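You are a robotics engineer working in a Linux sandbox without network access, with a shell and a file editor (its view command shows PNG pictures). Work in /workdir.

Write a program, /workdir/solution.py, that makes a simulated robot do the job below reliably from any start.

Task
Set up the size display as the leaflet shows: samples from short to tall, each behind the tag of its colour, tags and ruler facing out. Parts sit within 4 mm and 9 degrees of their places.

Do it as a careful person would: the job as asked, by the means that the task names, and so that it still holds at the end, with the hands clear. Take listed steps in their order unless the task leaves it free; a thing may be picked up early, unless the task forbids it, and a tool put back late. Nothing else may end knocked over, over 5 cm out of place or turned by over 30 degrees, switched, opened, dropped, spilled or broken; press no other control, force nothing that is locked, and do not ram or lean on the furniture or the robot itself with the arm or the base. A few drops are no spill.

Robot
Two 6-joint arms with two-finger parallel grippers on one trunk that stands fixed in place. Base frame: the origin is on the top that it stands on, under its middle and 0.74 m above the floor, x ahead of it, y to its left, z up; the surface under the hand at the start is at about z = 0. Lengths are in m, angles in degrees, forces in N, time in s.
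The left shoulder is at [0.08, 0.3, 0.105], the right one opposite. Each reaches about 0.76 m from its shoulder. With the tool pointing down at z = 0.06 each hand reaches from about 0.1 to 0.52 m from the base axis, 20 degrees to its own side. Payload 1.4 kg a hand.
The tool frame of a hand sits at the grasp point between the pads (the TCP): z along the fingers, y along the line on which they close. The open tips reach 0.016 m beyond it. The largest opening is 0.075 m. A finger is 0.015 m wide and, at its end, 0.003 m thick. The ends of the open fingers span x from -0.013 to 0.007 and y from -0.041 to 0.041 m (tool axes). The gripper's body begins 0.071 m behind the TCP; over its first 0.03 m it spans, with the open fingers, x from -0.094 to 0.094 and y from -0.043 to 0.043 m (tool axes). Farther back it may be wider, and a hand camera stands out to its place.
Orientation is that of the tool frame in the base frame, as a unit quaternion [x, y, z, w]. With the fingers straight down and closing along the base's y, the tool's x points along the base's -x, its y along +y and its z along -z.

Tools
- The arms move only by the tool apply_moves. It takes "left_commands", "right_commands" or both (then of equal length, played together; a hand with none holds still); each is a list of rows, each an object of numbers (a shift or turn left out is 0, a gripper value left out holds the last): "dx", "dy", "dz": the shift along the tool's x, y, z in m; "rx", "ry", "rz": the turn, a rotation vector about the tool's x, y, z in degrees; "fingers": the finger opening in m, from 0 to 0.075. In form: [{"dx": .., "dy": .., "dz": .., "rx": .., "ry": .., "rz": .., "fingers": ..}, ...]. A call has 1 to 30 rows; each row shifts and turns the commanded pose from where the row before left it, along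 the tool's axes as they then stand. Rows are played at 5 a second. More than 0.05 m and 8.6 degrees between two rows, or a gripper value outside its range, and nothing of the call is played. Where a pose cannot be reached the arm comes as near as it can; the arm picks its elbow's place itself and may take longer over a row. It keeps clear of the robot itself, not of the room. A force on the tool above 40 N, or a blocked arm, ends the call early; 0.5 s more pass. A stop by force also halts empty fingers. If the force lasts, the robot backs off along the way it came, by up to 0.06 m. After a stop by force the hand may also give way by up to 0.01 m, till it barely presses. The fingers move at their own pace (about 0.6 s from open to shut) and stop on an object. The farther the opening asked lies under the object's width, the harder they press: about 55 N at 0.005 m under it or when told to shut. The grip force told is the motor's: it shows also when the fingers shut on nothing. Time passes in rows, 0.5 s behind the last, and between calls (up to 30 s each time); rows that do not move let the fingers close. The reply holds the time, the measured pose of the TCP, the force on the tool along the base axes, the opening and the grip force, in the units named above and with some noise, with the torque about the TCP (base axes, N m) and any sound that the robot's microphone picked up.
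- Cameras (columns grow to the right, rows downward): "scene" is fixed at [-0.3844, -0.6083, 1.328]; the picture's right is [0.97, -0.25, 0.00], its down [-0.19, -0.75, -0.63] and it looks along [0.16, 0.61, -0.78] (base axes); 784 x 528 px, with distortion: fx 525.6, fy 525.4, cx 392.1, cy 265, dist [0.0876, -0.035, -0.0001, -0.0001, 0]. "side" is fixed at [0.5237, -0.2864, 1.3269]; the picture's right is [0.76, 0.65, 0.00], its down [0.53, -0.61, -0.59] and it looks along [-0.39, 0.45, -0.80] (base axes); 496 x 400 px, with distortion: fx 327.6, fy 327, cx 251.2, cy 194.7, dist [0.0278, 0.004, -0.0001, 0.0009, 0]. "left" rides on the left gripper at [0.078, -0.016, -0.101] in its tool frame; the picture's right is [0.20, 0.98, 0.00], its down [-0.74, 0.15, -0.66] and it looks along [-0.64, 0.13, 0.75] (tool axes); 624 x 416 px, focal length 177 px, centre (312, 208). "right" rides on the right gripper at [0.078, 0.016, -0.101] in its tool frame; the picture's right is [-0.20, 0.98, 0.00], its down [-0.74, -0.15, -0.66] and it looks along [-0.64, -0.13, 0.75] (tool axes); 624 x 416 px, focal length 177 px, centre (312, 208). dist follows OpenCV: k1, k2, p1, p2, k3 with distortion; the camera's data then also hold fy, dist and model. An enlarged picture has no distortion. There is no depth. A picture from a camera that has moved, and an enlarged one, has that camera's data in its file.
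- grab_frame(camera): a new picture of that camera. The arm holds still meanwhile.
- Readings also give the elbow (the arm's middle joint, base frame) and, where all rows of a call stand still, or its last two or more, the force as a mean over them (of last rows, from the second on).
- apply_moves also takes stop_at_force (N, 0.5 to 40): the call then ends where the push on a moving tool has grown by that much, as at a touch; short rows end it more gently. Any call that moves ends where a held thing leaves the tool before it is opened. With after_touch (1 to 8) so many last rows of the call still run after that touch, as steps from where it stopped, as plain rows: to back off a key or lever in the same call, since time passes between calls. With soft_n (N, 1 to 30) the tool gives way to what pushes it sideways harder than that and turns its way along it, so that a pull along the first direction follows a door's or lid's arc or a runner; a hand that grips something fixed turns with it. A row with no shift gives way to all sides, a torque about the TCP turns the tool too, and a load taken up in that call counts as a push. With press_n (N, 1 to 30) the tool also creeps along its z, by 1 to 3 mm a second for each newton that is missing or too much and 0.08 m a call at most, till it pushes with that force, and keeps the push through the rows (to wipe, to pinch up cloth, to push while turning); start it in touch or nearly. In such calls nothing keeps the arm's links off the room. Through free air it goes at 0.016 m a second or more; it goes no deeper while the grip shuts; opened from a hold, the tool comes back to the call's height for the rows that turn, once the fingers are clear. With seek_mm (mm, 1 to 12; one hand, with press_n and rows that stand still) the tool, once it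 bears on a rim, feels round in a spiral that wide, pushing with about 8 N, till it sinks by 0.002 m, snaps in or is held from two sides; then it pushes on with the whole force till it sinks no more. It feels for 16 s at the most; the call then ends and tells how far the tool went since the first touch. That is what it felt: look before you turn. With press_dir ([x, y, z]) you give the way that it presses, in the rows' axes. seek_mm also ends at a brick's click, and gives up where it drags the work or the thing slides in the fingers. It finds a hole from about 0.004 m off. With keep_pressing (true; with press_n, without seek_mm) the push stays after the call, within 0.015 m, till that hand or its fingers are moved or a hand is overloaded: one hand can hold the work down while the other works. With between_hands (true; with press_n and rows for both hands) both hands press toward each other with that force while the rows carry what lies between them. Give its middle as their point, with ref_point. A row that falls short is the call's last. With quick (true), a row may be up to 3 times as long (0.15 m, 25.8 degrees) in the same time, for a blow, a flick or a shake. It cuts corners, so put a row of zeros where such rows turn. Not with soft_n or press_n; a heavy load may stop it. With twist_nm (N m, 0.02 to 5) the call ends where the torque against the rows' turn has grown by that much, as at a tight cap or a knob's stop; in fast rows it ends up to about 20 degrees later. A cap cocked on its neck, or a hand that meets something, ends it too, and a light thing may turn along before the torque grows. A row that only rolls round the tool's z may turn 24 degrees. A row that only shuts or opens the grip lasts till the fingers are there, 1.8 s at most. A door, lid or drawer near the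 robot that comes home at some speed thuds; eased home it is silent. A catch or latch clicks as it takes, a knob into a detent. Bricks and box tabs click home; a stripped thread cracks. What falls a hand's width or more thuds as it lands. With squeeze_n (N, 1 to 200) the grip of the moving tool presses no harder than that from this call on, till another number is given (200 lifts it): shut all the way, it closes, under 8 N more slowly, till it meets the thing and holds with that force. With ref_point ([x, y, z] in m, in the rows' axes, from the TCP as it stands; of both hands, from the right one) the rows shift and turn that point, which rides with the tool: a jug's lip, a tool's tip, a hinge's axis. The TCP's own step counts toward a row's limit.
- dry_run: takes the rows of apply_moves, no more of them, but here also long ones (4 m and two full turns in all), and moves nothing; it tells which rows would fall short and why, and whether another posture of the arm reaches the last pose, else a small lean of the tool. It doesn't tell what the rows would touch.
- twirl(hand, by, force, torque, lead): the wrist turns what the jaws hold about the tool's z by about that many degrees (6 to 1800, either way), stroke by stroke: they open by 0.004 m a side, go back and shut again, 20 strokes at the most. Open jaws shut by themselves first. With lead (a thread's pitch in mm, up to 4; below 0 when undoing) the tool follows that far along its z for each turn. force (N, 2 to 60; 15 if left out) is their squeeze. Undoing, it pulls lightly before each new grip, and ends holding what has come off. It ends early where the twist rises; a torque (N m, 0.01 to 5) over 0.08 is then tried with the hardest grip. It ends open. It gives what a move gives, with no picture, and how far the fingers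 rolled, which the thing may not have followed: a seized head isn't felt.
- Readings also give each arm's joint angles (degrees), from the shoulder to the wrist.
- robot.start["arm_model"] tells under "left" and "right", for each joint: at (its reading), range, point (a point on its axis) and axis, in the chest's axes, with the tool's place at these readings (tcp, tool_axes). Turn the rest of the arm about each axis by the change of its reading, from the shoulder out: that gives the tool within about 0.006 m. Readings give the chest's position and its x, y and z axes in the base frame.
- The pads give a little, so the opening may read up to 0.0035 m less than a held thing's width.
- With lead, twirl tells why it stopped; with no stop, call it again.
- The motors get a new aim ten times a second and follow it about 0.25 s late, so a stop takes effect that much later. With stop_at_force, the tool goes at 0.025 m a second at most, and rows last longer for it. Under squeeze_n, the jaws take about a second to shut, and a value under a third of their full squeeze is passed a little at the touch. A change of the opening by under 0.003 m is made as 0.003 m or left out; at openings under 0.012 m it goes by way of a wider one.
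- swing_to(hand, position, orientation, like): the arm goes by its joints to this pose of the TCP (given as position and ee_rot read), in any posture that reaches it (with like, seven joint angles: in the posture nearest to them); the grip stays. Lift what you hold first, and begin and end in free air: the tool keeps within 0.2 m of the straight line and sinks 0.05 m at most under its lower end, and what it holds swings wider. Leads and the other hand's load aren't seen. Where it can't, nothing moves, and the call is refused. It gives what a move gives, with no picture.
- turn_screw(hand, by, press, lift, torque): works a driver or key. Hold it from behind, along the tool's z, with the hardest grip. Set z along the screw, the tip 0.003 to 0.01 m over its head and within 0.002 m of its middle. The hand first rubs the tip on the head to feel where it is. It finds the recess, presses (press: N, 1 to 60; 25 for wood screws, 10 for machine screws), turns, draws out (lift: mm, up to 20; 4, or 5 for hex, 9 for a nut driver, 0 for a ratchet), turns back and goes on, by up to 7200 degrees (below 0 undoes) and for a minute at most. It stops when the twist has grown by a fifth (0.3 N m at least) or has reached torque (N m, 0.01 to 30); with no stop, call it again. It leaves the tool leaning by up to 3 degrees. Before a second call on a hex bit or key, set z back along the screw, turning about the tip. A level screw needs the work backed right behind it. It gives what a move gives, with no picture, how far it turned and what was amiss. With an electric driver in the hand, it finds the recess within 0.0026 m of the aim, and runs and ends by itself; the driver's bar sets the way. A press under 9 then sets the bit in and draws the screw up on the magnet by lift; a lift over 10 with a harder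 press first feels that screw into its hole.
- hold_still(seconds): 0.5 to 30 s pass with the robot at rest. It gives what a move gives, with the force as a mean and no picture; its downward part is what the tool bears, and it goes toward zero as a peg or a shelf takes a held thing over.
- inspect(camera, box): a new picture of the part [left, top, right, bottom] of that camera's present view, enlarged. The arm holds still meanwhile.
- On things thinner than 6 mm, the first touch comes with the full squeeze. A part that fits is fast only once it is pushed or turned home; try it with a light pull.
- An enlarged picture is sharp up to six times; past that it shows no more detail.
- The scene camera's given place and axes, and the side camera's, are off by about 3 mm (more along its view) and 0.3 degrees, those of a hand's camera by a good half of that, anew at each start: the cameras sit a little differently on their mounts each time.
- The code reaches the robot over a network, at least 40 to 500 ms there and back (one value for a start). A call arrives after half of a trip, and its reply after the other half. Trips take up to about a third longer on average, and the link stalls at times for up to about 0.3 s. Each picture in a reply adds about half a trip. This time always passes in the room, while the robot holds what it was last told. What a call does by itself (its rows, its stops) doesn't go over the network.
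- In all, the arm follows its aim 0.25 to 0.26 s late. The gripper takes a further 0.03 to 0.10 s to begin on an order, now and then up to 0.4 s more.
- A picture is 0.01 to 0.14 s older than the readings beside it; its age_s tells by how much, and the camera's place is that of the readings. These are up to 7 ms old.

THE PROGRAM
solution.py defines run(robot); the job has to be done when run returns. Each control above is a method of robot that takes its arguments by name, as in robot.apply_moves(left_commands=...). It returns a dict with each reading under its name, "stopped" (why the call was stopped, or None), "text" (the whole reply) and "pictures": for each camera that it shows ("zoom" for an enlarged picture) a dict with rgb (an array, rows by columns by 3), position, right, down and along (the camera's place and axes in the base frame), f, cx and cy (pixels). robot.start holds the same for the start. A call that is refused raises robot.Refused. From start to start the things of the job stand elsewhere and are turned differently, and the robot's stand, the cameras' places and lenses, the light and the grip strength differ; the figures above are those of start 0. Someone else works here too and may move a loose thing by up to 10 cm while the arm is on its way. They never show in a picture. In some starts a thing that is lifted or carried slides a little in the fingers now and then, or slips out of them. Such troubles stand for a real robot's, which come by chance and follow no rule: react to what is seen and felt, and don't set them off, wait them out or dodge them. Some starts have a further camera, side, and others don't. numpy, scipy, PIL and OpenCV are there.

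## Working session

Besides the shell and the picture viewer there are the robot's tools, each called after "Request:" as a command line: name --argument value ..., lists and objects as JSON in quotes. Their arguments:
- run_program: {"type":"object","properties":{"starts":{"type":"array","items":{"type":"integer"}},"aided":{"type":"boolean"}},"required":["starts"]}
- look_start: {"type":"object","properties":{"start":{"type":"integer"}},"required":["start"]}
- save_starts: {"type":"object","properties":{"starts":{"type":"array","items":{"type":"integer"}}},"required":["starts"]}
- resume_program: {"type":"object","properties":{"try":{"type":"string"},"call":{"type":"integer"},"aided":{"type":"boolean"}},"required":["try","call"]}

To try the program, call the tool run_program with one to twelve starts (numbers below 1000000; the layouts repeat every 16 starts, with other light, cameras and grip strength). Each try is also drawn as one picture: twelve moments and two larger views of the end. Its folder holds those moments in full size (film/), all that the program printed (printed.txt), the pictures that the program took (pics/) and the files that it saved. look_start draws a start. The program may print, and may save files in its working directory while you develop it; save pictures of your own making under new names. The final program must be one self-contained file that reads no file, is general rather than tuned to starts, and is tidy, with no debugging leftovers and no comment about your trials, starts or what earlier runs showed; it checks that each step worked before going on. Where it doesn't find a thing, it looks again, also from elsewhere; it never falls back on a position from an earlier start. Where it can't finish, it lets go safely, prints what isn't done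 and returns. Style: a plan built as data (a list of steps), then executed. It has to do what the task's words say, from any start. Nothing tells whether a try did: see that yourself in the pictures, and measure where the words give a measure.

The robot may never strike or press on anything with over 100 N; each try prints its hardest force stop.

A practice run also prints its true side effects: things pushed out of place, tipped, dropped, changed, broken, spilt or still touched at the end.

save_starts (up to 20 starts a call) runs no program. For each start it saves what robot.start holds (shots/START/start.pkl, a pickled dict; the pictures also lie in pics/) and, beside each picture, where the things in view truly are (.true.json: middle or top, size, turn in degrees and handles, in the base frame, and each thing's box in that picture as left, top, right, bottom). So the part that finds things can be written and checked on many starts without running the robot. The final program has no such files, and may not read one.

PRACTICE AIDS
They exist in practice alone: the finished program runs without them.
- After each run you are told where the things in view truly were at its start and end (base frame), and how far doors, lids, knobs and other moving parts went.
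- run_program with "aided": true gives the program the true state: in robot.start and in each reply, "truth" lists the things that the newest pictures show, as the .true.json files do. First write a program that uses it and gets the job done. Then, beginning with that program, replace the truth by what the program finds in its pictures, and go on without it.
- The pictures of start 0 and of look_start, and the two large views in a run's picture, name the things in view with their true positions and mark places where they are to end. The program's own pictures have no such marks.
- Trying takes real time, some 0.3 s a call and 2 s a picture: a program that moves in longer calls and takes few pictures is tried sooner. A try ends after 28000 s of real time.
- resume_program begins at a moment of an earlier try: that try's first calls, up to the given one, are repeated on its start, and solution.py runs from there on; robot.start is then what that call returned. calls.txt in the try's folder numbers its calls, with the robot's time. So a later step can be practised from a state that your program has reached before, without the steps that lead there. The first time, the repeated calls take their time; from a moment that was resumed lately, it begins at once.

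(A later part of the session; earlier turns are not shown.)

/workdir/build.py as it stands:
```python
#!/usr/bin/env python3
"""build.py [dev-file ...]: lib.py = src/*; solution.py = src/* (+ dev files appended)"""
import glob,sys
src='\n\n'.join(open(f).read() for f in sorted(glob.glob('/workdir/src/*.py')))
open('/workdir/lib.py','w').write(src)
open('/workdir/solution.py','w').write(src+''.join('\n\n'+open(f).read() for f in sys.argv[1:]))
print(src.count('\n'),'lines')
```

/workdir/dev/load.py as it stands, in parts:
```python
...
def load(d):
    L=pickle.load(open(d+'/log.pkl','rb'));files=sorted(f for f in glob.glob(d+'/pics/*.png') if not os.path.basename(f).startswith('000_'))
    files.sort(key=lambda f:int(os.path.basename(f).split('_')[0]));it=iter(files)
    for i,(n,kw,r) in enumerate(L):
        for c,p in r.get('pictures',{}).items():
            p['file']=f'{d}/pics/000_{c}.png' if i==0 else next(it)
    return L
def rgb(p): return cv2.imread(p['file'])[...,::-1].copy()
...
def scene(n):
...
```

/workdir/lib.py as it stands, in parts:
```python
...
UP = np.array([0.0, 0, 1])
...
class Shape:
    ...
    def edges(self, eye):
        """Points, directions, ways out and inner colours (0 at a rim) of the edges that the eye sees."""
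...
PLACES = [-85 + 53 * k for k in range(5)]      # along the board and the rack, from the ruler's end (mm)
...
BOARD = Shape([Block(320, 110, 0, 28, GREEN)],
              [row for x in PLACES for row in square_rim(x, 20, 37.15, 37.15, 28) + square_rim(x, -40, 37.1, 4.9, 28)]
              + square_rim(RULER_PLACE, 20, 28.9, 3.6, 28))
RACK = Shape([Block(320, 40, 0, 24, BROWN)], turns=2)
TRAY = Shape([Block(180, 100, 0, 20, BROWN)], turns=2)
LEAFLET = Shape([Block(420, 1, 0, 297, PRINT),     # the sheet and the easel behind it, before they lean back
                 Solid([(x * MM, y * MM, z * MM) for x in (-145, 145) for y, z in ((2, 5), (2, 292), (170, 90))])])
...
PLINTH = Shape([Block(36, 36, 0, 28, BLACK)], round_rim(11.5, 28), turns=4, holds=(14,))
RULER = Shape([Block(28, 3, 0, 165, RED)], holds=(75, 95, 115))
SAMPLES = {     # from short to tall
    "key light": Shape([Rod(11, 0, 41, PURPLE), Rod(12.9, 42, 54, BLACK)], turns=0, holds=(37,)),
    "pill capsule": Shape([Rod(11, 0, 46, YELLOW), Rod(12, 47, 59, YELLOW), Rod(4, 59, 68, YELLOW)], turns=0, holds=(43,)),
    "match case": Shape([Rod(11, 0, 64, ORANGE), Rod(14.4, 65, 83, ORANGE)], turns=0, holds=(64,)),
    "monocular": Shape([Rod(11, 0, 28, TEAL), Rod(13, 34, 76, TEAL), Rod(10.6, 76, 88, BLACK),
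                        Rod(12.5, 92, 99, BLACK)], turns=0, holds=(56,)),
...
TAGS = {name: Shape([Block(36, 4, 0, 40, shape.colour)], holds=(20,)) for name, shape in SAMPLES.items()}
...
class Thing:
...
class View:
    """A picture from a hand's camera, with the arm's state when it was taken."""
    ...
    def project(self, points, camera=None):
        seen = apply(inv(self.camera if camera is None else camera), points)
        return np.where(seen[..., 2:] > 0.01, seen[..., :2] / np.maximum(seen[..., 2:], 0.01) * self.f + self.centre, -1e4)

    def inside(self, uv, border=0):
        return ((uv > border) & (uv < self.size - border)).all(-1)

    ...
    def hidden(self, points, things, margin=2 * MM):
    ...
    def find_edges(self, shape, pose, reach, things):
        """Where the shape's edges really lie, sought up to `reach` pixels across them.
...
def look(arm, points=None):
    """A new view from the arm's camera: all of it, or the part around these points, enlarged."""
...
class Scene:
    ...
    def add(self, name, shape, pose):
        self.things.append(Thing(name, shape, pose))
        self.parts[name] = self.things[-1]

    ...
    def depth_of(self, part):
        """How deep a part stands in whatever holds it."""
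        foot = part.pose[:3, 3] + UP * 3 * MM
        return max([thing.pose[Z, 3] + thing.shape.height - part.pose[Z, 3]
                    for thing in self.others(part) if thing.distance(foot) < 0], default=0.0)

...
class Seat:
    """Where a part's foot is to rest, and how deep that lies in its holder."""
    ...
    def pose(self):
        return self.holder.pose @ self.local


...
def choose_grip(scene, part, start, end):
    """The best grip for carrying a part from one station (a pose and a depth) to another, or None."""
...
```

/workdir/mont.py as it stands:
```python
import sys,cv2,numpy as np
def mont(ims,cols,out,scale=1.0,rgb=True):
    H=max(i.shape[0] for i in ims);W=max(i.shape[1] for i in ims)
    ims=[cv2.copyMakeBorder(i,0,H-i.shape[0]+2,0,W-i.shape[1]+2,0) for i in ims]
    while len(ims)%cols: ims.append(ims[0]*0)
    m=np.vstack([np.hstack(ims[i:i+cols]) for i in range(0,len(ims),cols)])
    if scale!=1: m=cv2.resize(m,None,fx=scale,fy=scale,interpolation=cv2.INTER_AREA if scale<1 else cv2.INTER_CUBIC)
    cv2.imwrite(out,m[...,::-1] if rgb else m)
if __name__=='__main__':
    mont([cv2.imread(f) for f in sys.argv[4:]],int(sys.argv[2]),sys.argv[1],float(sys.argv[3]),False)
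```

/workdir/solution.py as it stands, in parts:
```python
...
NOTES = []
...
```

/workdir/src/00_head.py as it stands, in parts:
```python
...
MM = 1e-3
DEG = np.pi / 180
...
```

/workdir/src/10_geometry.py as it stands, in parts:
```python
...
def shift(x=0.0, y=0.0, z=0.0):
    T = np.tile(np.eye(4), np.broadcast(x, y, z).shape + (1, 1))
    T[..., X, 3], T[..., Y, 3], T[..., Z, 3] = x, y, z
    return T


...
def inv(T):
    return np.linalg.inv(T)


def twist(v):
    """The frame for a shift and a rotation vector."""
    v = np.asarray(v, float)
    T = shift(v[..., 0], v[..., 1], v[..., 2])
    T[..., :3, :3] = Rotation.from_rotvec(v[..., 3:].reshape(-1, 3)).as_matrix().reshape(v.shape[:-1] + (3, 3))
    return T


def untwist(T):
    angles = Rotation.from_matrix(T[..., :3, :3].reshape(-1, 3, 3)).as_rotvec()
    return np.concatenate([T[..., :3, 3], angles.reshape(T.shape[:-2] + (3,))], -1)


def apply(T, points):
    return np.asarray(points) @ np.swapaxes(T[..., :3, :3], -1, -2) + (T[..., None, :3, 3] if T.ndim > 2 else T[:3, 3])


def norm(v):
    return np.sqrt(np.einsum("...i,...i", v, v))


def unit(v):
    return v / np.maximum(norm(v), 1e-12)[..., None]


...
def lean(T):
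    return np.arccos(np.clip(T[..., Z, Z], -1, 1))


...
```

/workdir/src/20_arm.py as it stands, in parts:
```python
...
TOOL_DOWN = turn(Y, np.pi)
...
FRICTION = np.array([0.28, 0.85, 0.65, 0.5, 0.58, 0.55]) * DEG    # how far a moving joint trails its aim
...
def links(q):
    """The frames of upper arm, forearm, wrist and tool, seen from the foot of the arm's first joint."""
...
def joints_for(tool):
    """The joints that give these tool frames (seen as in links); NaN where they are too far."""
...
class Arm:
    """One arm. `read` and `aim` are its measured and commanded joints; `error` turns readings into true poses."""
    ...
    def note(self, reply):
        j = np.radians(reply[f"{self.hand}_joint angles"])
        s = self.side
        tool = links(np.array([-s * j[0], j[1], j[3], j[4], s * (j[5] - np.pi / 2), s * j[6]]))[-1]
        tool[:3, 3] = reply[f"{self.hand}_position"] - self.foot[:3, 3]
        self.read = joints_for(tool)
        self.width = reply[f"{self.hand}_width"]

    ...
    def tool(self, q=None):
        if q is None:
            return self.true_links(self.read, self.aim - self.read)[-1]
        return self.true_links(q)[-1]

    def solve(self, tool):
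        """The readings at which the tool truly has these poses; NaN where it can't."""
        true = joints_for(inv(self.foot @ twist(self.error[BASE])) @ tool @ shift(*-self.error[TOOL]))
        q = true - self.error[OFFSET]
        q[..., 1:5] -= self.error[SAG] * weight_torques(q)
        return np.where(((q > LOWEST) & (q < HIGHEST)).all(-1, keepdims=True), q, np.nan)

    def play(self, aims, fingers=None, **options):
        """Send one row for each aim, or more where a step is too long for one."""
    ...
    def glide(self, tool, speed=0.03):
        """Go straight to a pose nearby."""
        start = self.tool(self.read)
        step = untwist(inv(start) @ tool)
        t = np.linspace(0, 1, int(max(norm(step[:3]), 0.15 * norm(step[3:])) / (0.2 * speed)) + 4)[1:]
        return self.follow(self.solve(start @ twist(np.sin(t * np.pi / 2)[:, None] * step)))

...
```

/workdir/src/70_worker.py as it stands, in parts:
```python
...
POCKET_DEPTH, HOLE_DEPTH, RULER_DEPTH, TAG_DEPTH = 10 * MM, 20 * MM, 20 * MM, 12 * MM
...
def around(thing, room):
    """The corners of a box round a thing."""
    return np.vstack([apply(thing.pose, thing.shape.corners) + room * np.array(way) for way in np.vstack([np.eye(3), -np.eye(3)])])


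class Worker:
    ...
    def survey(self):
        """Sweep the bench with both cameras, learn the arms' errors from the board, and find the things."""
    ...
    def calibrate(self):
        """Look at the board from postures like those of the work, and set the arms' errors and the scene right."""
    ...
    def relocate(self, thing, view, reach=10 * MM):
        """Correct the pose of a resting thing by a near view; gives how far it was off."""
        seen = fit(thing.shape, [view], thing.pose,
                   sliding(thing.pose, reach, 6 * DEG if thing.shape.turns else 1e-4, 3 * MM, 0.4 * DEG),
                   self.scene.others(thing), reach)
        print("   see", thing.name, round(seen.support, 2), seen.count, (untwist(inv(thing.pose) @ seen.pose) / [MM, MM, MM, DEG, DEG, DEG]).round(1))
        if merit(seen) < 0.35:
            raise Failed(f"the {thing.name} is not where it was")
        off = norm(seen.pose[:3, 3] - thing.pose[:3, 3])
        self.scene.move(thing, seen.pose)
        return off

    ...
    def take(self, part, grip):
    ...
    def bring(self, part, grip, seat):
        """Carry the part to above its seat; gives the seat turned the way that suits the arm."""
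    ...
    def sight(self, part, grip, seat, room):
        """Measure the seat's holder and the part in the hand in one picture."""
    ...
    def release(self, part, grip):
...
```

```bash
cd /workdir/dev; export OMP_NUM_THREADS=1; cat >> load.py <<'E'
def moves(d,h='left'):
    L=load(d)
    class R: start=L[0][2]
    a=Arm(R,h);cmd=links(a.read)[-1];out=[]
    for i,(nm,kw,r) in enumerate(L):
        if nm=='apply_moves' and h+'_commands' in kw and 'refused' not in r:
            A=[joints_for(cmd)]
            for row in kw[h+'_commands']: cmd=cmd@twist([row.get(k,0)*u for k,u in zip(("dx","dy","dz","rx","ry","rz"),(1,1,1,DEG,DEG,DEG))]);A.append(joints_for(cmd))
            q0=a.read;a.note(r);out.append(dict(i=i,aims=np.array(A),q0=q0,q=a.read,kw=kw,r=r))
            if r['stopped'] or any('out of reach' in k for k in r): cmd=links(a.read)[-1]
    return out
E
python3 - <<'E'
from load import *
np.set_printoptions(precision=2)
M=moves('/workdir/runs/014_start49')
for m in M[22:62]: print(m['i'],len(m['aims'])-1,'q',(m['q']/DEG).round(),'dq',(m['q']-m['q0'])/DEG,'lag',(m['aims'][-1]-m['q'])/DEG)
E
```

```text
129 27 q [ 19.  32.  74.  85. -33.  68.] dq [ 69.12  12.6   -3.12  -0.7  -59.6  -25.53] lag [ 0.4   0.68 -0.19 -0.05 -0.65 -0.33]
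131 30 q [-27.  33.  70.  82.   3. -32.] dq [-46.07   0.84  -3.74  -3.1   36.5  -99.73] lag [-0.49  0.18 -0.18 -0.68  0.82 -0.05]
132 21 q [-54.  33.  68.  79.  25. -90.] dq [-27.38  -0.13  -1.71  -2.54  21.7  -57.92] lag [-0.32  0.4  -0.39 -0.07  0.73 -0.48]
134 30 q [-48. -22. 119.  55.  32.  28.] dq [  5.8  -54.88  50.49 -24.36   6.98 117.9 ] lag [-0.03 -0.68  0.79 -0.71  0.83  0.44]
135 9 q [-48. -28. 125.  52.  33.  41.] dq [ 0.23 -6.1   5.87 -2.83  1.33 13.17] lag [ 0.34 -0.62  0.51 -0.59  0.3   0.26]
137 30 q [-37.  39.  56.  84.  -0.  32.] dq [ 11.25  66.75 -68.75  32.49 -33.51  -9.75] lag [ 0.1   0.85 -0.62  0.56 -0.5  -0.37]
138 2 q [-37.  39.  56.  84.  -0.  32.] dq [ 0.01  0.07 -0.12  0.05 -0.   -0.01] lag [ 0.13  1.01 -0.74  0.62 -0.62 -0.4 ]
140 30 q [ 52. -25.  88.  85.   1.   2.] dq [ 88.6  -63.49  32.18   0.41   0.98 -29.2 ] lag [-0.03  0.09 -0.34  0.56 -0.22 -0.13]
141 10 q [ 60. -30.  90.  85.   1.  -0.] dq [ 8.14 -5.48  2.46  0.12  0.13 -2.65] lag [ 0.41 -0.52  0.23  0.49 -0.34 -0.28]
162 19 q [ 36.   3. 116.  56.  -5. -37.] dq [-23.39  33.2   25.31 -29.2   -5.73 -37.1 ] lag [-0.09  0.29  0.42 -0.45 -0.33 -0.64]
163 1 q [ 36.   3. 116.  56.  -5. -37.] dq [ 0.02 -0.01  0.02 -0.01  0.01  0.08] lag [-0.11  0.3   0.4  -0.45 -0.34 -0.72]
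165 5 q [ 36.   5. 116.  54.  -5. -36.] dq [-0.71  1.86 -0.22 -1.94  0.2   0.91] lag [-0.52  0.4  -0.71 -0.63  0.71  0.47]
166 9 q [ 33.  11. 114.  49.  -4. -34.] dq [-2.78  5.84 -1.15 -4.89  0.2   2.78] lag [-0.25  0.36 -0.41 -0.89  0.78  0.19]
167 1 q [ 33.  10. 114.  48.  -4. -34.] dq [-0.06 -0.06  0.08 -0.62  0.11  0.06] lag [-0.19  0.42 -0.49 -0.27  0.67  0.13]
168 6 q [ 33.   9. 112.  52.  -4. -33.] dq [-0.14 -1.18 -2.23  3.32  0.09  0.34] lag [-0.16 -0.86 -0.87  0.83  0.49  0.23]
170 24 q [-27.  17.  96.  60.   2.  24.] dq [-59.52   7.49 -15.94   8.46   6.5   56.82] lag [-0.35  0.73 -0.75  0.74  0.59  0.39]
172 5 q [-27.  17.  99.  58.   2.  23.] dq [-0.04  0.27  2.53 -2.3  -0.41 -0.56] lag [-0.29  0.58  0.21 -0.58 -0.24 -0.17]
174 4 q [-27.  17.  99.  57.   2.  23.] dq [ 0.17 -0.19  0.26 -0.38  0.2  -0.37] lag [-0.18 -0.73  0.44 -0.9   0.6  -0.22]
175 8 q [-27.  17. 100.  57.   2.  23.] dq [-0.22  0.07  0.78 -0.55  0.1   0.32] lag [-0.22  1.25  0.83 -1.87  0.49  0.57]
176 5 q [-27.  17.  99.  59.   2.  23.] dq [ 0.03 -0.28 -1.33  1.61 -0.    0.27] lag [-0.15 -0.9  -0.49  0.4   0.48  0.1 ]
177 4 q [-27.  17.  98.  58.   2.  23.] dq [ 0.15  0.62 -0.25 -0.87 -0.19 -0.35] lag [ 0.18  0.43 -0.58 -0.43 -0.47 -0.47]
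179 4 q [-27.  17.  99.  57.   2.  24.] dq [-0.24 -0.11  0.81 -0.61  0.19  0.64] lag [-0.23 -1.2   0.58 -0.69  0.66  0.38]
180 7 q [-27.  17. 100.  57.   2.  23.] dq [ 0.05 -0.07  0.48 -0.31  0.21 -0.15] lag [ 0.28 -0.48  1.26 -1.9   0.46 -0.57]
181 5 q [-27.  17.  98.  58.   2.  23.] dq [ 0.16 -0.13 -1.13  1.26 -0.01 -0.36] lag [ 0.13 -1.04 -0.69  0.74  0.44 -0.2 ]
182 4 q [-27.  17.  99.  57.   2.  24.] dq [-0.34 -0.34  0.31 -0.67 -0.2   0.64] lag [-0.09 -0.79  0.39 -0.31 -0.5   0.24]
184 4 q [-27.  17.  99.  57.   2.  23.] dq [ 0.26  0.1   0.36 -0.16  0.2  -0.36] lag [ 0.13 -1.02  0.81 -0.94  0.53 -0.34]
185 8 q [-27.  17. 100.  56.   2.  24.] dq [-0.29  0.    1.05 -1.06 -0.2   0.59] lag [-0.15  1.04  0.92 -1.41 -0.43  0.18]
186 5 q [-27.  16.  99.  58.   2.  24.] dq [ 0.13 -0.31 -1.27  1.47 -0.2  -0.13] lag [-0.17 -0.91 -0.71  0.73 -0.25  0.11]
187 4 q [-27.  16.  99.  57.   2.  23.] dq [ 0.12  0.04 -0.28 -0.15  0.2  -0.52] lag [-0.15 -0.65 -0.52 -0.54  0.74 -0.27]
189 7 q [-28.  23.  90.  66.   5.  25.] dq [-0.92  6.47 -8.23  8.26  2.6   1.62] lag [-0.35  0.84 -0.75  1.04  0.6   0.22]
190 4 q [-28.  23.  91.  66.   5.  24.] dq [-0.08  0.48  0.42  0.4   0.1  -0.42] lag [-0.27  0.39  0.31  0.42  0.5  -0.45]
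191 15 q [-28.  24.  91.  65.   4.  25.] dq [-0.12  0.6  -0.3  -1.29 -0.8   0.42] lag [-0.45  0.55 -0.84 -3.33 -0.59  0.77]
192 8 q [-27.  19.  99.  56.   3.  24.] dq [ 0.85 -5.49  8.86 -8.97 -1.11 -0.75] lag [ 0.12 -0.5   0.7  -1.59 -1.16  0.06]
193 6 q [-27.  18.  98.  58.   3.  24.] dq [ 0.17 -0.89 -1.81  2.5   0.   -0.07] lag [ 0.13 -0.66 -1.24  1.11 -0.58 -0.24]
194 4 q [-27.  17.  98.  58.   3.  23.] dq [ 0.21 -0.72  0.94 -0.72 -0.3  -0.61] lag [ 0.32 -1.22  0.78 -0.65 -0.87 -0.38]
196 6 q [-28.  23.  90.  66.   5.  24.] dq [-1.24  6.18 -8.1   8.13  1.8   0.74] lag [-0.35  0.85 -0.89  0.9   0.88  0.56]
197 4 q [-28.  23.  90.  66.   5.  24.] dq [-0.14  0.24 -0.05  0.02  0.    0.24] lag [-0.21  0.65 -0.66  0.66  0.88  0.32]
198 15 q [-28.  24.  90.  65.   4.  25.] dq [-0.02  0.73  0.1  -0.93 -0.1   0.12] lag [-0.48  0.68 -0.92 -3.45 -0.91  0.74]
199 8 q [-27.  19.  99.  56.   3.  24.] dq [ 0.8  -5.54  8.98 -9.15 -1.09 -0.6 ] lag [ 0.14 -0.32  0.51 -1.55 -1.49 -0.11]
200 6 q [-27.  18.  97.  58.   3.  24.] dq [ 0.27 -0.68 -2.29  2.76 -0.11 -0.17] lag [ 0.02 -0.87 -0.74  0.81 -0.47 -0.31]
```

```bash
cd /workdir; export OMP_NUM_THREADS=1
sed -i 's/^POCKET_DEPTH, HOLE_DEPTH, RULER_DEPTH, TAG_DEPTH = .*/POCKET_DEPTH, HOLE_DEPTH, RULER_DEPTH, TAG_DEPTH = 8 * MM, 18 * MM, 20 * MM, 12 * MM/; s/if merit(seen) < 0.35:/if merit(seen) < 0.2:/' src/70_worker.py
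cat > dev/hook.py <<'E'
import pickle as _pickle, traceback as _tb, builtins as _b
_TR=[];_NOW=[0]
def print(*a): _TR.append('%d '%_NOW[0]+' '.join(map(str,a)))
class _Logger:
    def __init__(s, robot):
        s.r, s.start, s.Refused, s.log = robot, robot.start, robot.Refused, []
        s.keep('start', {}, robot.start)
    def keep(s, name, kw, reply):
        r = {k: v for k, v in reply.items() if k != 'text' or name in ('dry_run',) or kw.get('press_n') or reply.get('stopped')}
        r['pictures'] = {c: {k: v for k, v in p.items() if k != 'rgb'} for c, p in reply.get('pictures', {}).items()}
        s.log.append((name, kw, r));_NOW[0]=len(s.log)-1
    def __getattr__(s, name):
        def call(**kw):
            try: reply = getattr(s.r, name)(**kw)
            except s.Refused as e:
                s.log.append((name, kw, dict(refused=str(e)))); raise
            s.keep(name, kw, reply); return reply
        return call
_fit=fit;NOTES=[];_FITS=[]
def fit(shape,views,pose,spread,things=(),reach=.008,slack=0.0,anchor=None):
    f=_fit(shape,views,pose,spread,things,reach,slack,anchor)
    import sys
    who=sys._getframe(1).f_code.co_name
    if len(views)==1 and who not in('calibrate','settle','<genexpr>','find_board'):
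        v=views[0];nm=[k for k,s in ALLSHAPES.items() if s is shape]
        if nm: _FITS.append(dict(call=_NOW[0],who=who,shape=nm[0],start=pose,pose=f.pose,spread=spread,reach=reach,support=f.support,count=f.count,hand=v.arm.hand,q=v.q,pull=v.pull,width=v.width,error=v.arm.error.copy(),gains=v.arm.gains,
            things=[([k for k,s in ALLSHAPES.items() if s is t.shape][0],t.pose) for t in things if t.shape in ALLSHAPES.values()]))
    return f
ALLSHAPES=dict(board=BOARD,rack=RACK,tray=TRAY,leaflet=LEAFLET,plinth=PLINTH,ruler=RULER,**SAMPLES,**{k+' tag':s for k,s in TAGS.items()})
_run = run
def run(robot):
    np.set_printoptions(precision=1,suppress=True,linewidth=170)
    L = _Logger(robot)
    try: _run(L)
    except Exception: print(_tb.format_exc()[-1500:]);_b.print(_tb.format_exc()[-200:])
    finally:
        _pickle.dump(L.log, open('log.pkl', 'wb')); _pickle.dump(NOTES, open('notes.pkl', 'wb')); _pickle.dump(_FITS, open('fits.pkl', 'wb')); open('trace.txt','w').write('\n'.join(_TR)+'\n')
E
cat >> dev/load.py <<'E'
ALLSHAPES=dict(board=BOARD,rack=RACK,tray=TRAY,leaflet=LEAFLET,plinth=PLINTH,ruler=RULER,**SAMPLES,**{k+' tag':s for k,s in TAGS.items()})
def fits(d):
    L=load(d);F=pickle.load(open(d+'/fits.pkl','rb'))
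    class R: start=L[0][2]
    for f in F:
        def mk(f=f):
            a=Arm(R,f['hand']);a.error=f['error'];a.gains=f['gains'];a.read=f['q'];a.aim=f['q']+f['pull'];a.width=f['width']
            k=f['call']
            while not L[k][2].get('pictures'): k-=1
            p=list(L[k][2]['pictures'].values())[0];return View(a,dict(p,rgb=rgb(p))),ALLSHAPES[f['shape']],[Thing(n,ALLSHAPES[n],P) for n,P in f['things']]
        f['make']=mk
    return F
def show_fit(f,pose=None,k=1):
    v,shape,things=f['make']();pose=f['pose'] if pose is None else pose;eye=v.camera[:3,3];P=apply(pose,shape.edges(apply(inv(pose),eye))[0]);uv=v.project(P);keep=v.inside(uv,4);keep[keep]=~v.hidden(P[keep],things)
    off,_=v.find_edges(shape,pose,4,things);im=(255*(cv2.resize(v.rgb,None,fx=k,fy=k)/255)**.7).astype(np.uint8)
    for p,o in zip(uv[keep],off): cv2.circle(im,tuple(((p*k-.5)*16).astype(int)),28,(255,0,0) if np.isnan(o) else (0,255,0) if abs(o)<1.3 else (255,255,0),-1,cv2.LINE_AA,4)
    cv2.putText(im,'%d %s %.2f %d'%(f['call'],f['shape'],f['support'],f['count']),(5,20),0,.7,(255,0,255),2);return im
E
cat > dev/exp2.py <<'E'
U=np.array([MM]*3+[DEG]*3)
def rim(seat): return shift(z=seat.depth)@seat.pose
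def off(grip,seat): return untwist(inv(rim(seat))@grip.arm.tool()@inv(grip.tool))/U
def creep(a,tool,point,tol=.4*MM,n=6):
    goal=a.solve(tool)
    for i in range(n):
        if norm(apply(a.tool(),point)-apply(tool,point))<tol: break
        err=goal-a.read;s=np.sign(err)*(np.abs(err)>.04*DEG);lag=a.aim-a.read
        lag=np.where(s*lag<.6*FRICTION,np.where(s==0,lag,s*.6*FRICTION),lag)
        aim=a.read+lag+err*np.abs(s);a.play([(a.aim+aim)/2,aim,aim]);print('      creep',(apply(a.tool(),point)-apply(tool,point))/MM,(a.read-goal)/DEG*10,(a.aim-a.read)/DEG*10)
def seek(W,grip,seat):
    a=grip.arm;R=rim(seat)
    a.glide(R@shift(z=.001)@grip.tool,.008);print('      pre',off(grip,seat))
    r=a.play([a.aim]*2,press_n=8,seek_mm=4,press_dir=[float(v) for v in a.tool()[:3,:3].T@-UP]);print('     ',r['clock'],[ (k,v) for k,v in r.items() if not k.startswith(('left_','right_','chest')) and k not in('text','truth','pictures','clock') and 'joints allow' not in k],r[a.hand+'_ft_force'])
    a.aim=a.read.copy();print('      post',off(grip,seat));r=a.play([a.aim]*3);print('      post',off(grip,seat),r[a.hand+'_ft_force'])
def resync(a):
    T=a.foot@links(a.read)[-1];a.robot.swing_to(hand=a.hand,position=[float(v) for v in T[:3,3]],orientation=[float(v) for v in Rotation.from_matrix(T[:3,:3]).as_quat()]);a.aim=a.read.copy();a.play([a.aim])
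def drag(W,grip,seat):
    a=grip.arm;R=rim(seat);foot=inv(grip.tool)[:3,3]
    creep(a,R@shift(z=.002)@grip.tool,foot,.7*MM,4)
    down=a.solve(R@shift(z=-.0025)@grip.tool)-a.solve(R@shift(z=.002)@grip.tool);down=down*(np.abs(down)>.05*DEG);goal=a.read+down
    aim=np.where(down==0,a.aim,goal+np.sign(down)*FRICTION*.9);a.play([*np.linspace(a.aim,aim,5)[1:],aim]);leash=2*MM
    for i in range(14):
        o=off(grip,seat);print('      drag',o,round(leash/MM,1))
        if o[2]<-2: return
        e=R[:3,:3]@np.r_[-o[:2],0]*MM
        J=((apply(a.tool(a.read+1e-6*np.eye(6)),[foot])[:,0]-apply(a.tool(a.read),foot))/1e-6).T
        dq=np.linalg.lstsq(J[:2,3:5],(e+leash*unit(e))[:2],rcond=None)[0];aim=a.aim.copy();aim[3:5]=a.read[3:5]+dq+FRICTION[3:5]*np.clip(dq/(.2*DEG),-1,1)
        if norm(e)<.6*MM or o[2]>.3: aim[:3]+=down[:3]*.2
        a.play([*np.linspace(a.aim,aim,4)[1:],aim]);went=(off(grip,seat)-o)[:2]@unit(-o[:2])*MM
        leash=np.clip(leash+(1.5*MM if went<.15*MM else .7*(norm(e)-went)),0,12*MM)
def dither(W,grip,seat):
    a=grip.arm;R=rim(seat);S=np.array([1,1,-1,1,-1,1]);q=a.solve(R@shift(z=.006)@grip.tool)
    a.play([q+S*FRICTION*A*(-1)**i for i,A in enumerate(np.linspace(2.2,1,10))]+[q,q]);bias=q-a.read;print('      pre',off(grip,seat))
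    for k in range(3):
        rows=[]
        for i,z in enumerate(np.r_[np.linspace(3 if k==0 else 0,-1,8),np.linspace(-1,-3,16)]):
            sg=S*(-1)**i*np.array([(-1)**(i//4),1,1,(-1)**(i//3),(-1)**(i//5),1]);rows.append(a.solve(R@shift(z=z*MM)@grip.tool)+bias+sg*FRICTION*np.array([1.3,1.2,1.2,2,2,1.5]))
        q=a.solve(R@shift(z=-.003)@grip.tool)+bias;a.play(rows+[q,q]);o=off(grip,seat);print('      dith',o)
        if o[2]<-2: return
def up(a,grip,seat): a.glide(shift(z=.008-off(grip,seat)[2]*MM)@a.tool(a.read))
def run(robot):
    W=Worker(robot);W.survey();keep=dict(W.scene.parts);W.calibrate();S=W.scene;B=S.board;P=S.parts
    for k,t in keep.items():
        if k not in P and t.shape is not PLINTH: print('lost',k);S.add(k,t.shape,t.pose)
    k=2;first=[t for t in P.values() if t.shape is PLINTH]
    steps=[(min(first,key=lambda t:abs(norm(t.pose[:2,3]-[.06,.3])-.33)),Seat(B,shift(PLACES[k]*MM,.02,.028-POCKET_DEPTH),POCKET_DEPTH)),
           (P['match case'],Seat(B,shift(PLACES[k]*MM,.02,.056-POCKET_DEPTH-HOLE_DEPTH),HOLE_DEPTH)),
           (P['ruler'],Seat(B,shift(-.135,.02,.028-RULER_DEPTH),RULER_DEPTH)),(P['match case tag'],Seat(B,shift(PLACES[k]*MM,-.04,.028-TAG_DEPTH),TAG_DEPTH))]
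    for part,seat in steps:
        grip=choose_grip(S,part,(part.pose,S.depth_of(part)),(seat.pose,seat.depth));print(part.name,grip and (grip.arm.hand,grip.width,round(lean(grip.tool@TOOL_DOWN)/DEG)))
        if grip is None: continue
        a=grip.arm;W.take(part,grip);seat=W.bring(part,grip,seat);W.sight(part,grip,seat,.05);res=''
        for n,f in enumerate([drag,dither,seek]*3+[drag,seek,dither,drag,seek]):
            a.glide(shift(z=seat.depth+.007)@seat.pose@grip.tool);W.sight(part,grip,seat,.03)
            f(W,grip,seat);o=off(grip,seat);print('  ==',f.__name__,o,'IN' if o[2]<-2 else 'out');res+=f.__name__[:2]+('+ ' if o[2]<-2 else '- ')
            if n>=8 and o[2]<-2: break
            up(a,grip,seat)
            if f is seek: a.glide(shift(z=.008)@a.tool(a.read));resync(a)
        _b.print(part.name,res)
        a.glide(shift(z=-.008)@seat.pose@grip.tool,.015);print('  home',off(grip,seat))
        W.release(part,grip);resync(a);W.relocate(part,look(a,around(part,.025)))
E
python3 build.py dev/exp2.py dev/hook.py; python3 -c "import solution"
```

```text
1334 lines
```

Request:
run_program --starts '[49,57,61,62]'

```text
start 49: the program ran to its end; ended at 702 s after 331 calls; force stops 0; side effects: size sample2 is still touched; picture: runs/015_start49/film.png
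truly, at the start (base frame, m): display board middle [0.332, 0.163, 0.014], turned -92.0 degrees; short ruler middle [0.218, 0.257, 0.087], turned -87.0 degrees; plinth middle [0.299, 0.47, 0.014], turned 0.0 degrees; key light middle [0.156, 0.129, 0.027], turned -115.0 degrees; size tag middle [0.229, 0.048, 0.032], turned -87.0 degrees; plinth middle [0.259, 0.381, 0.014], turned -133.0 degrees; pill capsule middle [0.439, 0.05, 0.034], turned 150.0 degrees; size tag middle [0.22, 0.207, 0.032], turned -87.0 degrees; plinth middle [0.486, 0.405, 0.014], turned -150.0 degrees; match case middle [0.104, 0.029, 0.042], turned 151.0 degrees; size tag middle [0.232, -0.005, 0.032], turned -87.0 degrees; plinth middle [0.458, 0.484, 0.014], turned -67.0 degrees; monocular middle [0.16, -0.067, 0.05], turned -153.0 degrees; size tag middle [0.223, 0.154, 0.032], turned -87.0 degrees; plinth middle [0.201, 0.477, 0.014], turned 88.0 degrees; penlight middle [0.308, -0.122, 0.066], turned -108.0 degrees
truly, at the end (base frame, m): display board middle [0.332, 0.162, 0.014], turned -92.0 degrees; short ruler middle [0.218, 0.257, 0.087], turned -87.0 degrees; plinth middle [0.35, 0.141, 0.034], turned -2.0 degrees; key light middle [0.156, 0.129, 0.027], turned -115.0 degrees; size tag middle [0.229, 0.048, 0.032], turned -87.0 degrees; plinth middle [0.259, 0.381, 0.014], turned -133.0 degrees; pill capsule middle [0.439, 0.05, 0.034], turned 150.0 degrees; size tag middle [0.22, 0.207, 0.032], turned -87.0 degrees; plinth middle [0.486, 0.405, 0.014], turned -150.0 degrees; match case middle [0.356, 0.139, 0.08], turned -166.0 degrees; size tag middle [0.232, -0.005, 0.032], turned -87.0 degrees; plinth middle [0.458, 0.484, 0.014], turned -67.0 degrees; monocular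 middle [0.16, -0.067, 0.05], turned -153.0 degrees; size tag middle [0.223, 0.154, 0.032], turned -87.0 degrees; plinth middle [0.201, 0.477, 0.014], turned 88.0 degrees; penlight middle [0.308, -0.122, 0.066], turned -108.0 degrees
plinth 2 dr- di- se+ dr+ di- se+ dr+ di- se- dr+ 
ed'] or 'out of reach'})")
<run_path>.Failed: the left arm stopped short (stopped in row 2 (left hand): it sank and bears again, or is held from two sides; the commanded pose is now the measured one)

start 57: the program ran to its end; ended at 636 s after 328 calls; force stops 0; side effects: size sample2 is still touched; picture: runs/015_start57/film.png
truly, at the start (base frame, m): display board middle [0.4, 0.33, 0.014], turned -90.0 degrees; short ruler middle [0.271, 0.538, 0.087], turned -85.0 degrees; plinth middle [0.483, 0.555, 0.014], turned 19.0 degrees; key light middle [0.483, 0.003, 0.027], turned 6.0 degrees; size tag middle [0.289, 0.33, 0.032], turned -85.0 degrees; plinth middle [0.365, 0.654, 0.014], turned -171.0 degrees; pill capsule middle [0.313, -0.032, 0.034], turned 72.0 degrees; size tag middle [0.274, 0.488, 0.032], turned -85.0 degrees; plinth middle [0.41, 0.561, 0.014], turned -94.0 degrees; match case middle [0.465, 0.084, 0.042], turned -130.0 degrees; size tag middle [0.294, 0.277, 0.032], turned -85.0 degrees; plinth middle [0.188, 0.614, 0.014], turned -133.0 degrees; monocular middle [0.493, 0.263, 0.05], turned 32.0 degrees; size tag middle [0.279, 0.436, 0.032], turned -85.0 degrees; plinth middle [0.2, 0.321, 0.014], turned 125.0 degrees; penlight middle [0.318, 0.106, 0.066], turned -80.0 degrees
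truly, at the end (base frame, m): display board middle [0.4, 0.33, 0.014], turned -90.0 degrees; short ruler middle [0.271, 0.538, 0.087], turned -85.0 degrees; plinth middle [0.483, 0.555, 0.014], turned 19.0 degrees; key light middle [0.483, 0.003, 0.027], turned 6.0 degrees; size tag middle [0.289, 0.33, 0.032], turned -85.0 degrees; plinth middle [0.365, 0.654, 0.014], turned -171.0 degrees; pill capsule middle [0.313, -0.032, 0.034], turned 72.0 degrees; size tag middle [0.274, 0.488, 0.032], turned -85.0 degrees; plinth middle [0.41, 0.561, 0.014], turned -94.0 degrees; match case middle [0.41, 0.308, 0.095], turned -99.0 degrees; size tag middle [0.294, 0.277, 0.032], turned -85.0 degrees; plinth middle [0.419, 0.309, 0.034], turned 180.0 degrees; monocular middle [0.493, 0.263, 0.05], turned 32.0 degrees; size tag middle [0.279, 0.436, 0.032], turned -85.0 degrees; plinth middle [0.2, 0.321, 0.014], turned 125.0 degrees; penlight middle [0.318, 0.106, 0.066], turned -80.0 degrees
plinth 4 dr- di- se+ dr- di- se+ dr+ di+ se+ 
^^^^^^^^^^^^^^^^^^^^^^^^^^^^^^^^^^^^^^^^^
  File "solution.py", line 1276, in measure_grip
    raise Failed(f"the {part.name} is not in the hand")
<run_path>.Failed: the match case is not in the hand

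start 61: the program ran to its end; ended at 343 s after 154 calls; force stops 0; side effects: none; picture: runs/015_start61/film.png
truly, at the start (base frame, m): display board middle [0.411, 0.255, 0.014], turned -92.0 degrees; short ruler middle [0.257, 0.415, 0.087], turned -90.0 degrees; plinth middle [0.387, 0.541, 0.014], turned 50.0 degrees; key light middle [0.272, -0.066, 0.027], turned -146.0 degrees; size tag middle [0.255, 0.206, 0.032], turned -90.0 degrees; plinth middle [0.4, 0.458, 0.014], turned 146.0 degrees; pill capsule middle [0.315, 0.295, 0.034], turned 74.0 degrees; size tag middle [0.255, 0.365, 0.032], turned -90.0 degrees; plinth middle [0.186, 0.394, 0.014], turned -20.0 degrees; match case middle [0.191, 0.177, 0.042], turned 142.0 degrees; size tag middle [0.255, 0.153, 0.032], turned -90.0 degrees; plinth middle [0.333, 0.628, 0.014], turned 71.0 degrees; monocular middle [0.28, 0.087, 0.05], turned 76.0 degrees; size tag middle [0.255, 0.312, 0.032], turned -90.0 degrees; plinth middle [0.212, 0.507, 0.014], turned 20.0 degrees; penlight middle [0.355, 0.055, 0.066], turned -90.0 degrees
truly, at the end (base frame, m): display board middle [0.411, 0.255, 0.014], turned -92.0 degrees; short ruler middle [0.257, 0.415, 0.087], turned -90.0 degrees; plinth middle [0.387, 0.541, 0.014], turned 50.0 degrees; key light middle [0.272, -0.066, 0.027], turned -146.0 degrees; size tag middle [0.255, 0.206, 0.032], turned -90.0 degrees; plinth middle [0.307, 0.462, 0.014], turned 143.0 degrees; pill capsule middle [0.315, 0.295, 0.034], turned 74.0 degrees; size tag middle [0.255, 0.365, 0.032], turned -90.0 degrees; plinth middle [0.186, 0.394, 0.014], turned -20.0 degrees; match case middle [0.191, 0.177, 0.042], turned 142.0 degrees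; size tag middle [0.255, 0.153, 0.032], turned -90.0 degrees; plinth middle [0.333, 0.628, 0.014], turned 71.0 degrees; monocular middle [0.28, 0.087, 0.05], turned 76.0 degrees; size tag middle [0.255, 0.312, 0.032], turned -90.0 degrees; plinth middle [0.212, 0.507, 0.014], turned 20.0 degrees; penlight middle [0.355, 0.055, 0.066], turned -90.0 degrees
~~~~~~^^^^^^^^^^^^^^^^^^^^^^^^^^^^^^^^^^^^^^
  File "solution.py", line 1264, in relocate
    raise Failed(f"the {thing.name} is not where it was")
<run_path>.Failed: the plinth 2 is not where it was

start 62: the program ran to its end; ended at 779 s after 380 calls; force stops 0; side effects: size sample2 is still touched; picture: runs/015_start62/film.png
truly, at the start (base frame, m): display board middle [0.36, 0.296, 0.014], turned -85.0 degrees; short ruler middle [0.235, 0.406, 0.087], turned -86.0 degrees; plinth middle [0.14, 0.408, 0.014], turned -23.0 degrees; key light middle [0.156, 0.222, 0.027], turned 148.0 degrees; size tag middle [0.249, 0.197, 0.032], turned -86.0 degrees; plinth middle [0.26, 0.631, 0.014], turned -115.0 degrees; pill capsule middle [0.183, 0.026, 0.034], turned -115.0 degrees; size tag middle [0.237, 0.356, 0.032], turned -86.0 degrees; plinth middle [0.321, 0.57, 0.014], turned -180.0 degrees; match case middle [0.474, 0.367, 0.042], turned 48.0 degrees; size tag middle [0.253, 0.145, 0.032], turned -86.0 degrees; plinth middle [0.365, 0.506, 0.014], turned 174.0 degrees; monocular middle [0.196, 0.075, 0.05], turned 116.0 degrees; size tag middle [0.241, 0.303, 0.032], turned -86.0 degrees; plinth middle [0.54, 0.607, 0.014], turned 46.0 degrees; penlight middle [0.412, 0.033, 0.066], turned -86.0 degrees
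truly, at the end (base frame, m): display board middle [0.36, 0.296, 0.014], turned -85.0 degrees; short ruler middle [0.235, 0.406, 0.087], turned -86.0 degrees; plinth middle [0.14, 0.408, 0.014], turned -23.0 degrees; key light middle [0.156, 0.222, 0.027], turned 148.0 degrees; size tag middle [0.249, 0.197, 0.032], turned -86.0 degrees; plinth middle [0.26, 0.631, 0.014], turned -115.0 degrees; pill capsule middle [0.183, 0.026, 0.034], turned -115.0 degrees; size tag middle [0.237, 0.356, 0.032], turned -86.0 degrees; plinth middle [0.321, 0.57, 0.014], turned -180.0 degrees; match case middle [0.382, 0.276, 0.088], turned 38.0 degrees; size tag middle [0.253, 0.145, 0.032], turned -86.0 degrees; plinth middle [0.379, 0.276, 0.038], turned 5.0 degrees; monocular middle [0.196, 0.075, 0.05], turned 116.0 degrees; size tag middle [0.241, 0.303, 0.032], turned -86.0 degrees; plinth middle [0.54, 0.607, 0.014], turned 46.0 degrees; penlight middle [0.412, 0.033, 0.066], turned -86.0 degrees
plinth 1 dr+ di- se- dr- di- se+ dr- di- se- dr- se- di- dr- se- 
ed'] or 'out of reach'})")
<run_path>.Failed: the left arm stopped short (stopped in row 2 (left hand): it sank and bears again, or is held from two sides; the commanded pose is now the measured one)
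```

```bash
cd /workdir; grep -v creep runs/015_start62/trace.txt | sed -n '19,110p' | cut -c1-210
```

```text
155    land [ 1.1  1.7  1.  -0.6  0.4 -0.3]
156    width 0.0355 0.036
158    held 0.85 57 [-2.2 -0.  -3.   0.3 -0.9 -0.3]
161    held 1.0 67 [ 0.  -0.  -0.1  0.1 -0.1  0.1]
161    see display board 1.0 119 [ 0.8  0.   0.  -0.  -0.2 -0.2]
163    held 0.94 64 [-0.1  0.1  0.3  0.  -0.1 -0.2]
163    see display board 1.0 76 [-0.5 -0.4 -0.1 -0.   0.   0.1]
168       drag [ 1.4 -0.9 -1.6 -0.3 -0.1  0.1] 2.0
169       drag [ 1.3 -0.7 -1.6 -0.1 -0.   0.1] 3.0
170       drag [ 1.1 -0.7 -1.7 -0.1 -0.   0.1] 4.5
171       drag [ 0.9  0.3 -1.7 -0.1 -0.   0. ] 4.9
172       drag [ 1.1 -1.  -1.5 -0.3 -0.1  0.1] 6.4
173       drag [ 0.9  0.3 -1.8 -0.   0.   0.2] 6.8
174       drag [ 0.7 -0.9 -1.8 -0.3  0.   0.2] 7.1
175       drag [ 1.3  1.2 -1.7 -0.   0.   0.2] 7.0
176       drag [ 0.7 -1.1 -1.6 -0.7  0.3  0.3] 6.9
177       drag [ 0.5 -0.8 -1.7 -0.2  0.1  0.5] 7.6
178       drag [ 1.1  1.6 -2.1  0.2  0.1  0.2] 7.0
178   == drag [ 1.1  1.6 -2.1  0.2  0.1  0.2] IN
181    held 0.9 60 [ 0.   0.  -0.1 -0.   0.  -0. ]
181    see display board 1.0 77 [-0.8  0.  -0.2 -0.   0.1  0. ]
182       pre [ 1.8  0.3  3.7 -0.  -0.3 -0.2]
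183       dith [ 1.7 -0.7 -1.3 -0.2 -0.  -0.1]
184       dith [ 1.  -0.8 -1.3 -0.2  0.1  0.1]
185       dith [ 2.  -0.8 -1.3 -0.4  0.  -0.1]
185   == dither [ 2.  -0.8 -1.3 -0.4  0.  -0.1] out
188    held 0.97 66 [-0.1  0.  -0.   0.   0.2 -0.1]
188    see display board 0.97 76 [ 0.3  0.1 -0.1 -0.   0.   0. ]
189       pre [ 4.3  0.2 -1.2  0.  -0.6  0.2]
190       406.1 [('stopped', None), ('the left tool went since the first touch', [-0.0013, -0.0008, 0.0005])] [-1.9, -2.6, 9.5]
190       post [ 4.5 -0.4 -1.5  1.4  1.6  0.4]
191       post [ 4.5 -0.3 -1.5  1.4  1.6  0.4] [-2.1, -3.1, 8.7]
191   == seek [ 4.5 -0.3 -1.5  1.4  1.6  0.4] out
197    held 0.99 66 [ 0.1 -0.2 -0.4 -0.   0.5 -0.2]
197    see display board 0.99 75 [-0.7 -0.6  0.3 -0.1  0.1  0. ]
202       drag [ 0.5  0.1  0.5 -0.2  0.   0.1] 2.0
203       drag [ 0.5 -0.3  0.6 -0.2  0.   0.2] 3.5
204       drag [ 0.7  0.4  0.4 -0.1 -0.1  0.1] 3.7
205       drag [ 0.8 -0.6  0.6 -0.2 -0.1  0.2] 4.0
206       drag [ 0.7 -0.   0.3  0.   0.2  0.2] 4.4
207       drag [ 0.6 -0.4  0.3 -0.2  0.2  0.4] 5.9
208       drag [0.6 0.3 0.1 0.  0.3 0.3] 6.1
209       drag [ 0.6 -0.9  0.4 -0.2  0.3  0.6] 6.2
210       drag [0.7 0.2 0.2 0.1 0.2 0.6] 6.4
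211       drag [ 0.4 -1.2  0.2 -0.1  0.4  0.6] 6.5
212       drag [0.9 0.4 0.2 0.1 0.2 0.6] 6.5
213       drag [ 0.6 -0.8  0.1 -0.2  0.4  0.6] 6.6
214       drag [ 0.7 -0.  -0.   0.1  0.3  0.6] 6.9
215       drag [ 0.4 -0.9  0.1 -0.1  0.4  0.6] 7.2
216   == drag [0.8 0.8 0.3 0.2 0.3 0.5] out
219    held 0.88 59 [-0.   0.1  1.9 -0.3 -0.5  0.4]
219    see display board 1.0 79 [ 1.3  0.4 -0.2  0.  -0.1 -0.2]
220       pre [ 1.3 -0.5  4.4 -0.  -0.5  0.2]
221       dith [-1.   1.  -1.4 -0.1  0.2 -0.3]
222       dith [-0.5  0.6 -1.3 -0.6  0.  -0.2]
223       dith [-0.4 -0.1 -1.  -0.3  0.1 -0.2]
223   == dither [-0.4 -0.1 -1.  -0.3  0.1 -0.2] out
226    held 0.91 61 [ 0.2 -0.1 -0.2 -0.1 -0.1 -0. ]
226    see display board 0.99 77 [-0.5  0.2  0.6 -0.   0.   0.1]
227       pre [ 1.6 -0.3 -0.1 -0.4 -0.6  0.1]
228       486.8 [('stopped', None), ('the left tool went since the first touch', [0.0003, 0.0012, -0.0013])] [1.1, 0.6, 8.7]
228       post [-0.2 -0.  -4.2 -0.8  3.3  0.5]
229       post [-0.2 -0.  -4.2 -0.8  3.3  0.5] [0.8, 0.6, 9.5]
229   == seek [-0.2 -0.  -4.2 -0.8  3.3  0.5] IN
235    held 0.88 60 [-0.6  0.1 -0.5  0.2  3.5 -0.2]
235    see display board 1.0 76 [-0.2 -0.5 -0.5 -0.1 -0.  -0. ]
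240       drag [-1.4  1.3 -1.3 -0.1  0.2 -0.2] 2.0
241       drag [-0.8 -0.9 -1.5 -0.3  0.1 -0.3] 2.0
242       drag [-0.9 -0.4 -1.5 -0.2  0.  -0.3] 2.6
243       drag [-0.9 -0.4 -1.4 -0.2  0.  -0.3] 4.1
244       drag [-0.3 -0.1 -1.5 -0.1 -0.1 -0.4] 4.3
245       drag [-0.6 -0.7 -1.4 -0.1 -0.1 -0.3] 5.8
246       drag [-0.4 -0.6 -1.5  0.1 -0.1 -0.2] 6.4
247       drag [-0.8  1.1 -1.4  0.1  0.1 -0.5] 6.1
248       drag [ 0.  -3.9 -1.8 -1.1 -0.2 -0.4] 3.9
249       drag [-0.6 -3.3 -1.6 -0.8  0.  -0.4] 6.2
250       drag [-0.6 -1.4 -1.6 -0.6 -0.  -0.5] 7.3
251       drag [-0.4 -3.2 -2.  -0.6 -0.1 -0.1] 8.8
252       drag [-0.4 -1.5 -1.6 -0.1 -0.  -0.2] 9.8
253       drag [-0.7 -0.9 -1.3  0.4 -0.   0. ] 10.5
254   == drag [ 0.4 -0.5 -1.4  0.4 -0.2 -0.1] out
257    held 0.96 65 [ 0.  -0.  -0.2  0.1  0.5 -0.2]
257    see display board 1.0 85 [ 0.3  0.2  0.1  0.  -0.   0. ]
258       pre [ 0.9 -0.5  4.9  0.  -0.3  0.1]
259       dith [-1.   0.8 -1.9  0.4  0.1 -0.1]
260       dith [-0.4 -0.3 -1.1 -0.1 -0.  -0.3]
261       dith [ 1.1 -0.5 -1.1 -0.2 -0.2 -0.2]
261   == dither [ 1.1 -0.5 -1.1 -0.2 -0.2 -0.2] out
264    held 1.0 68 [-0.  0.  0. -0.  0. -0.]
264    see display board 0.99 83 [ 0.3  0.5 -0.   0.1 -0.  -0. ]
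265       pre [ 1.9 -1.5 -0.8 -0.1 -0.8 -0. ]
266       567.3 [('stopped', None), ('the left tool went since the first touch', [-0.001, -0.0006, 0.0008])] [-2.3, -3.7, 9.7]
```

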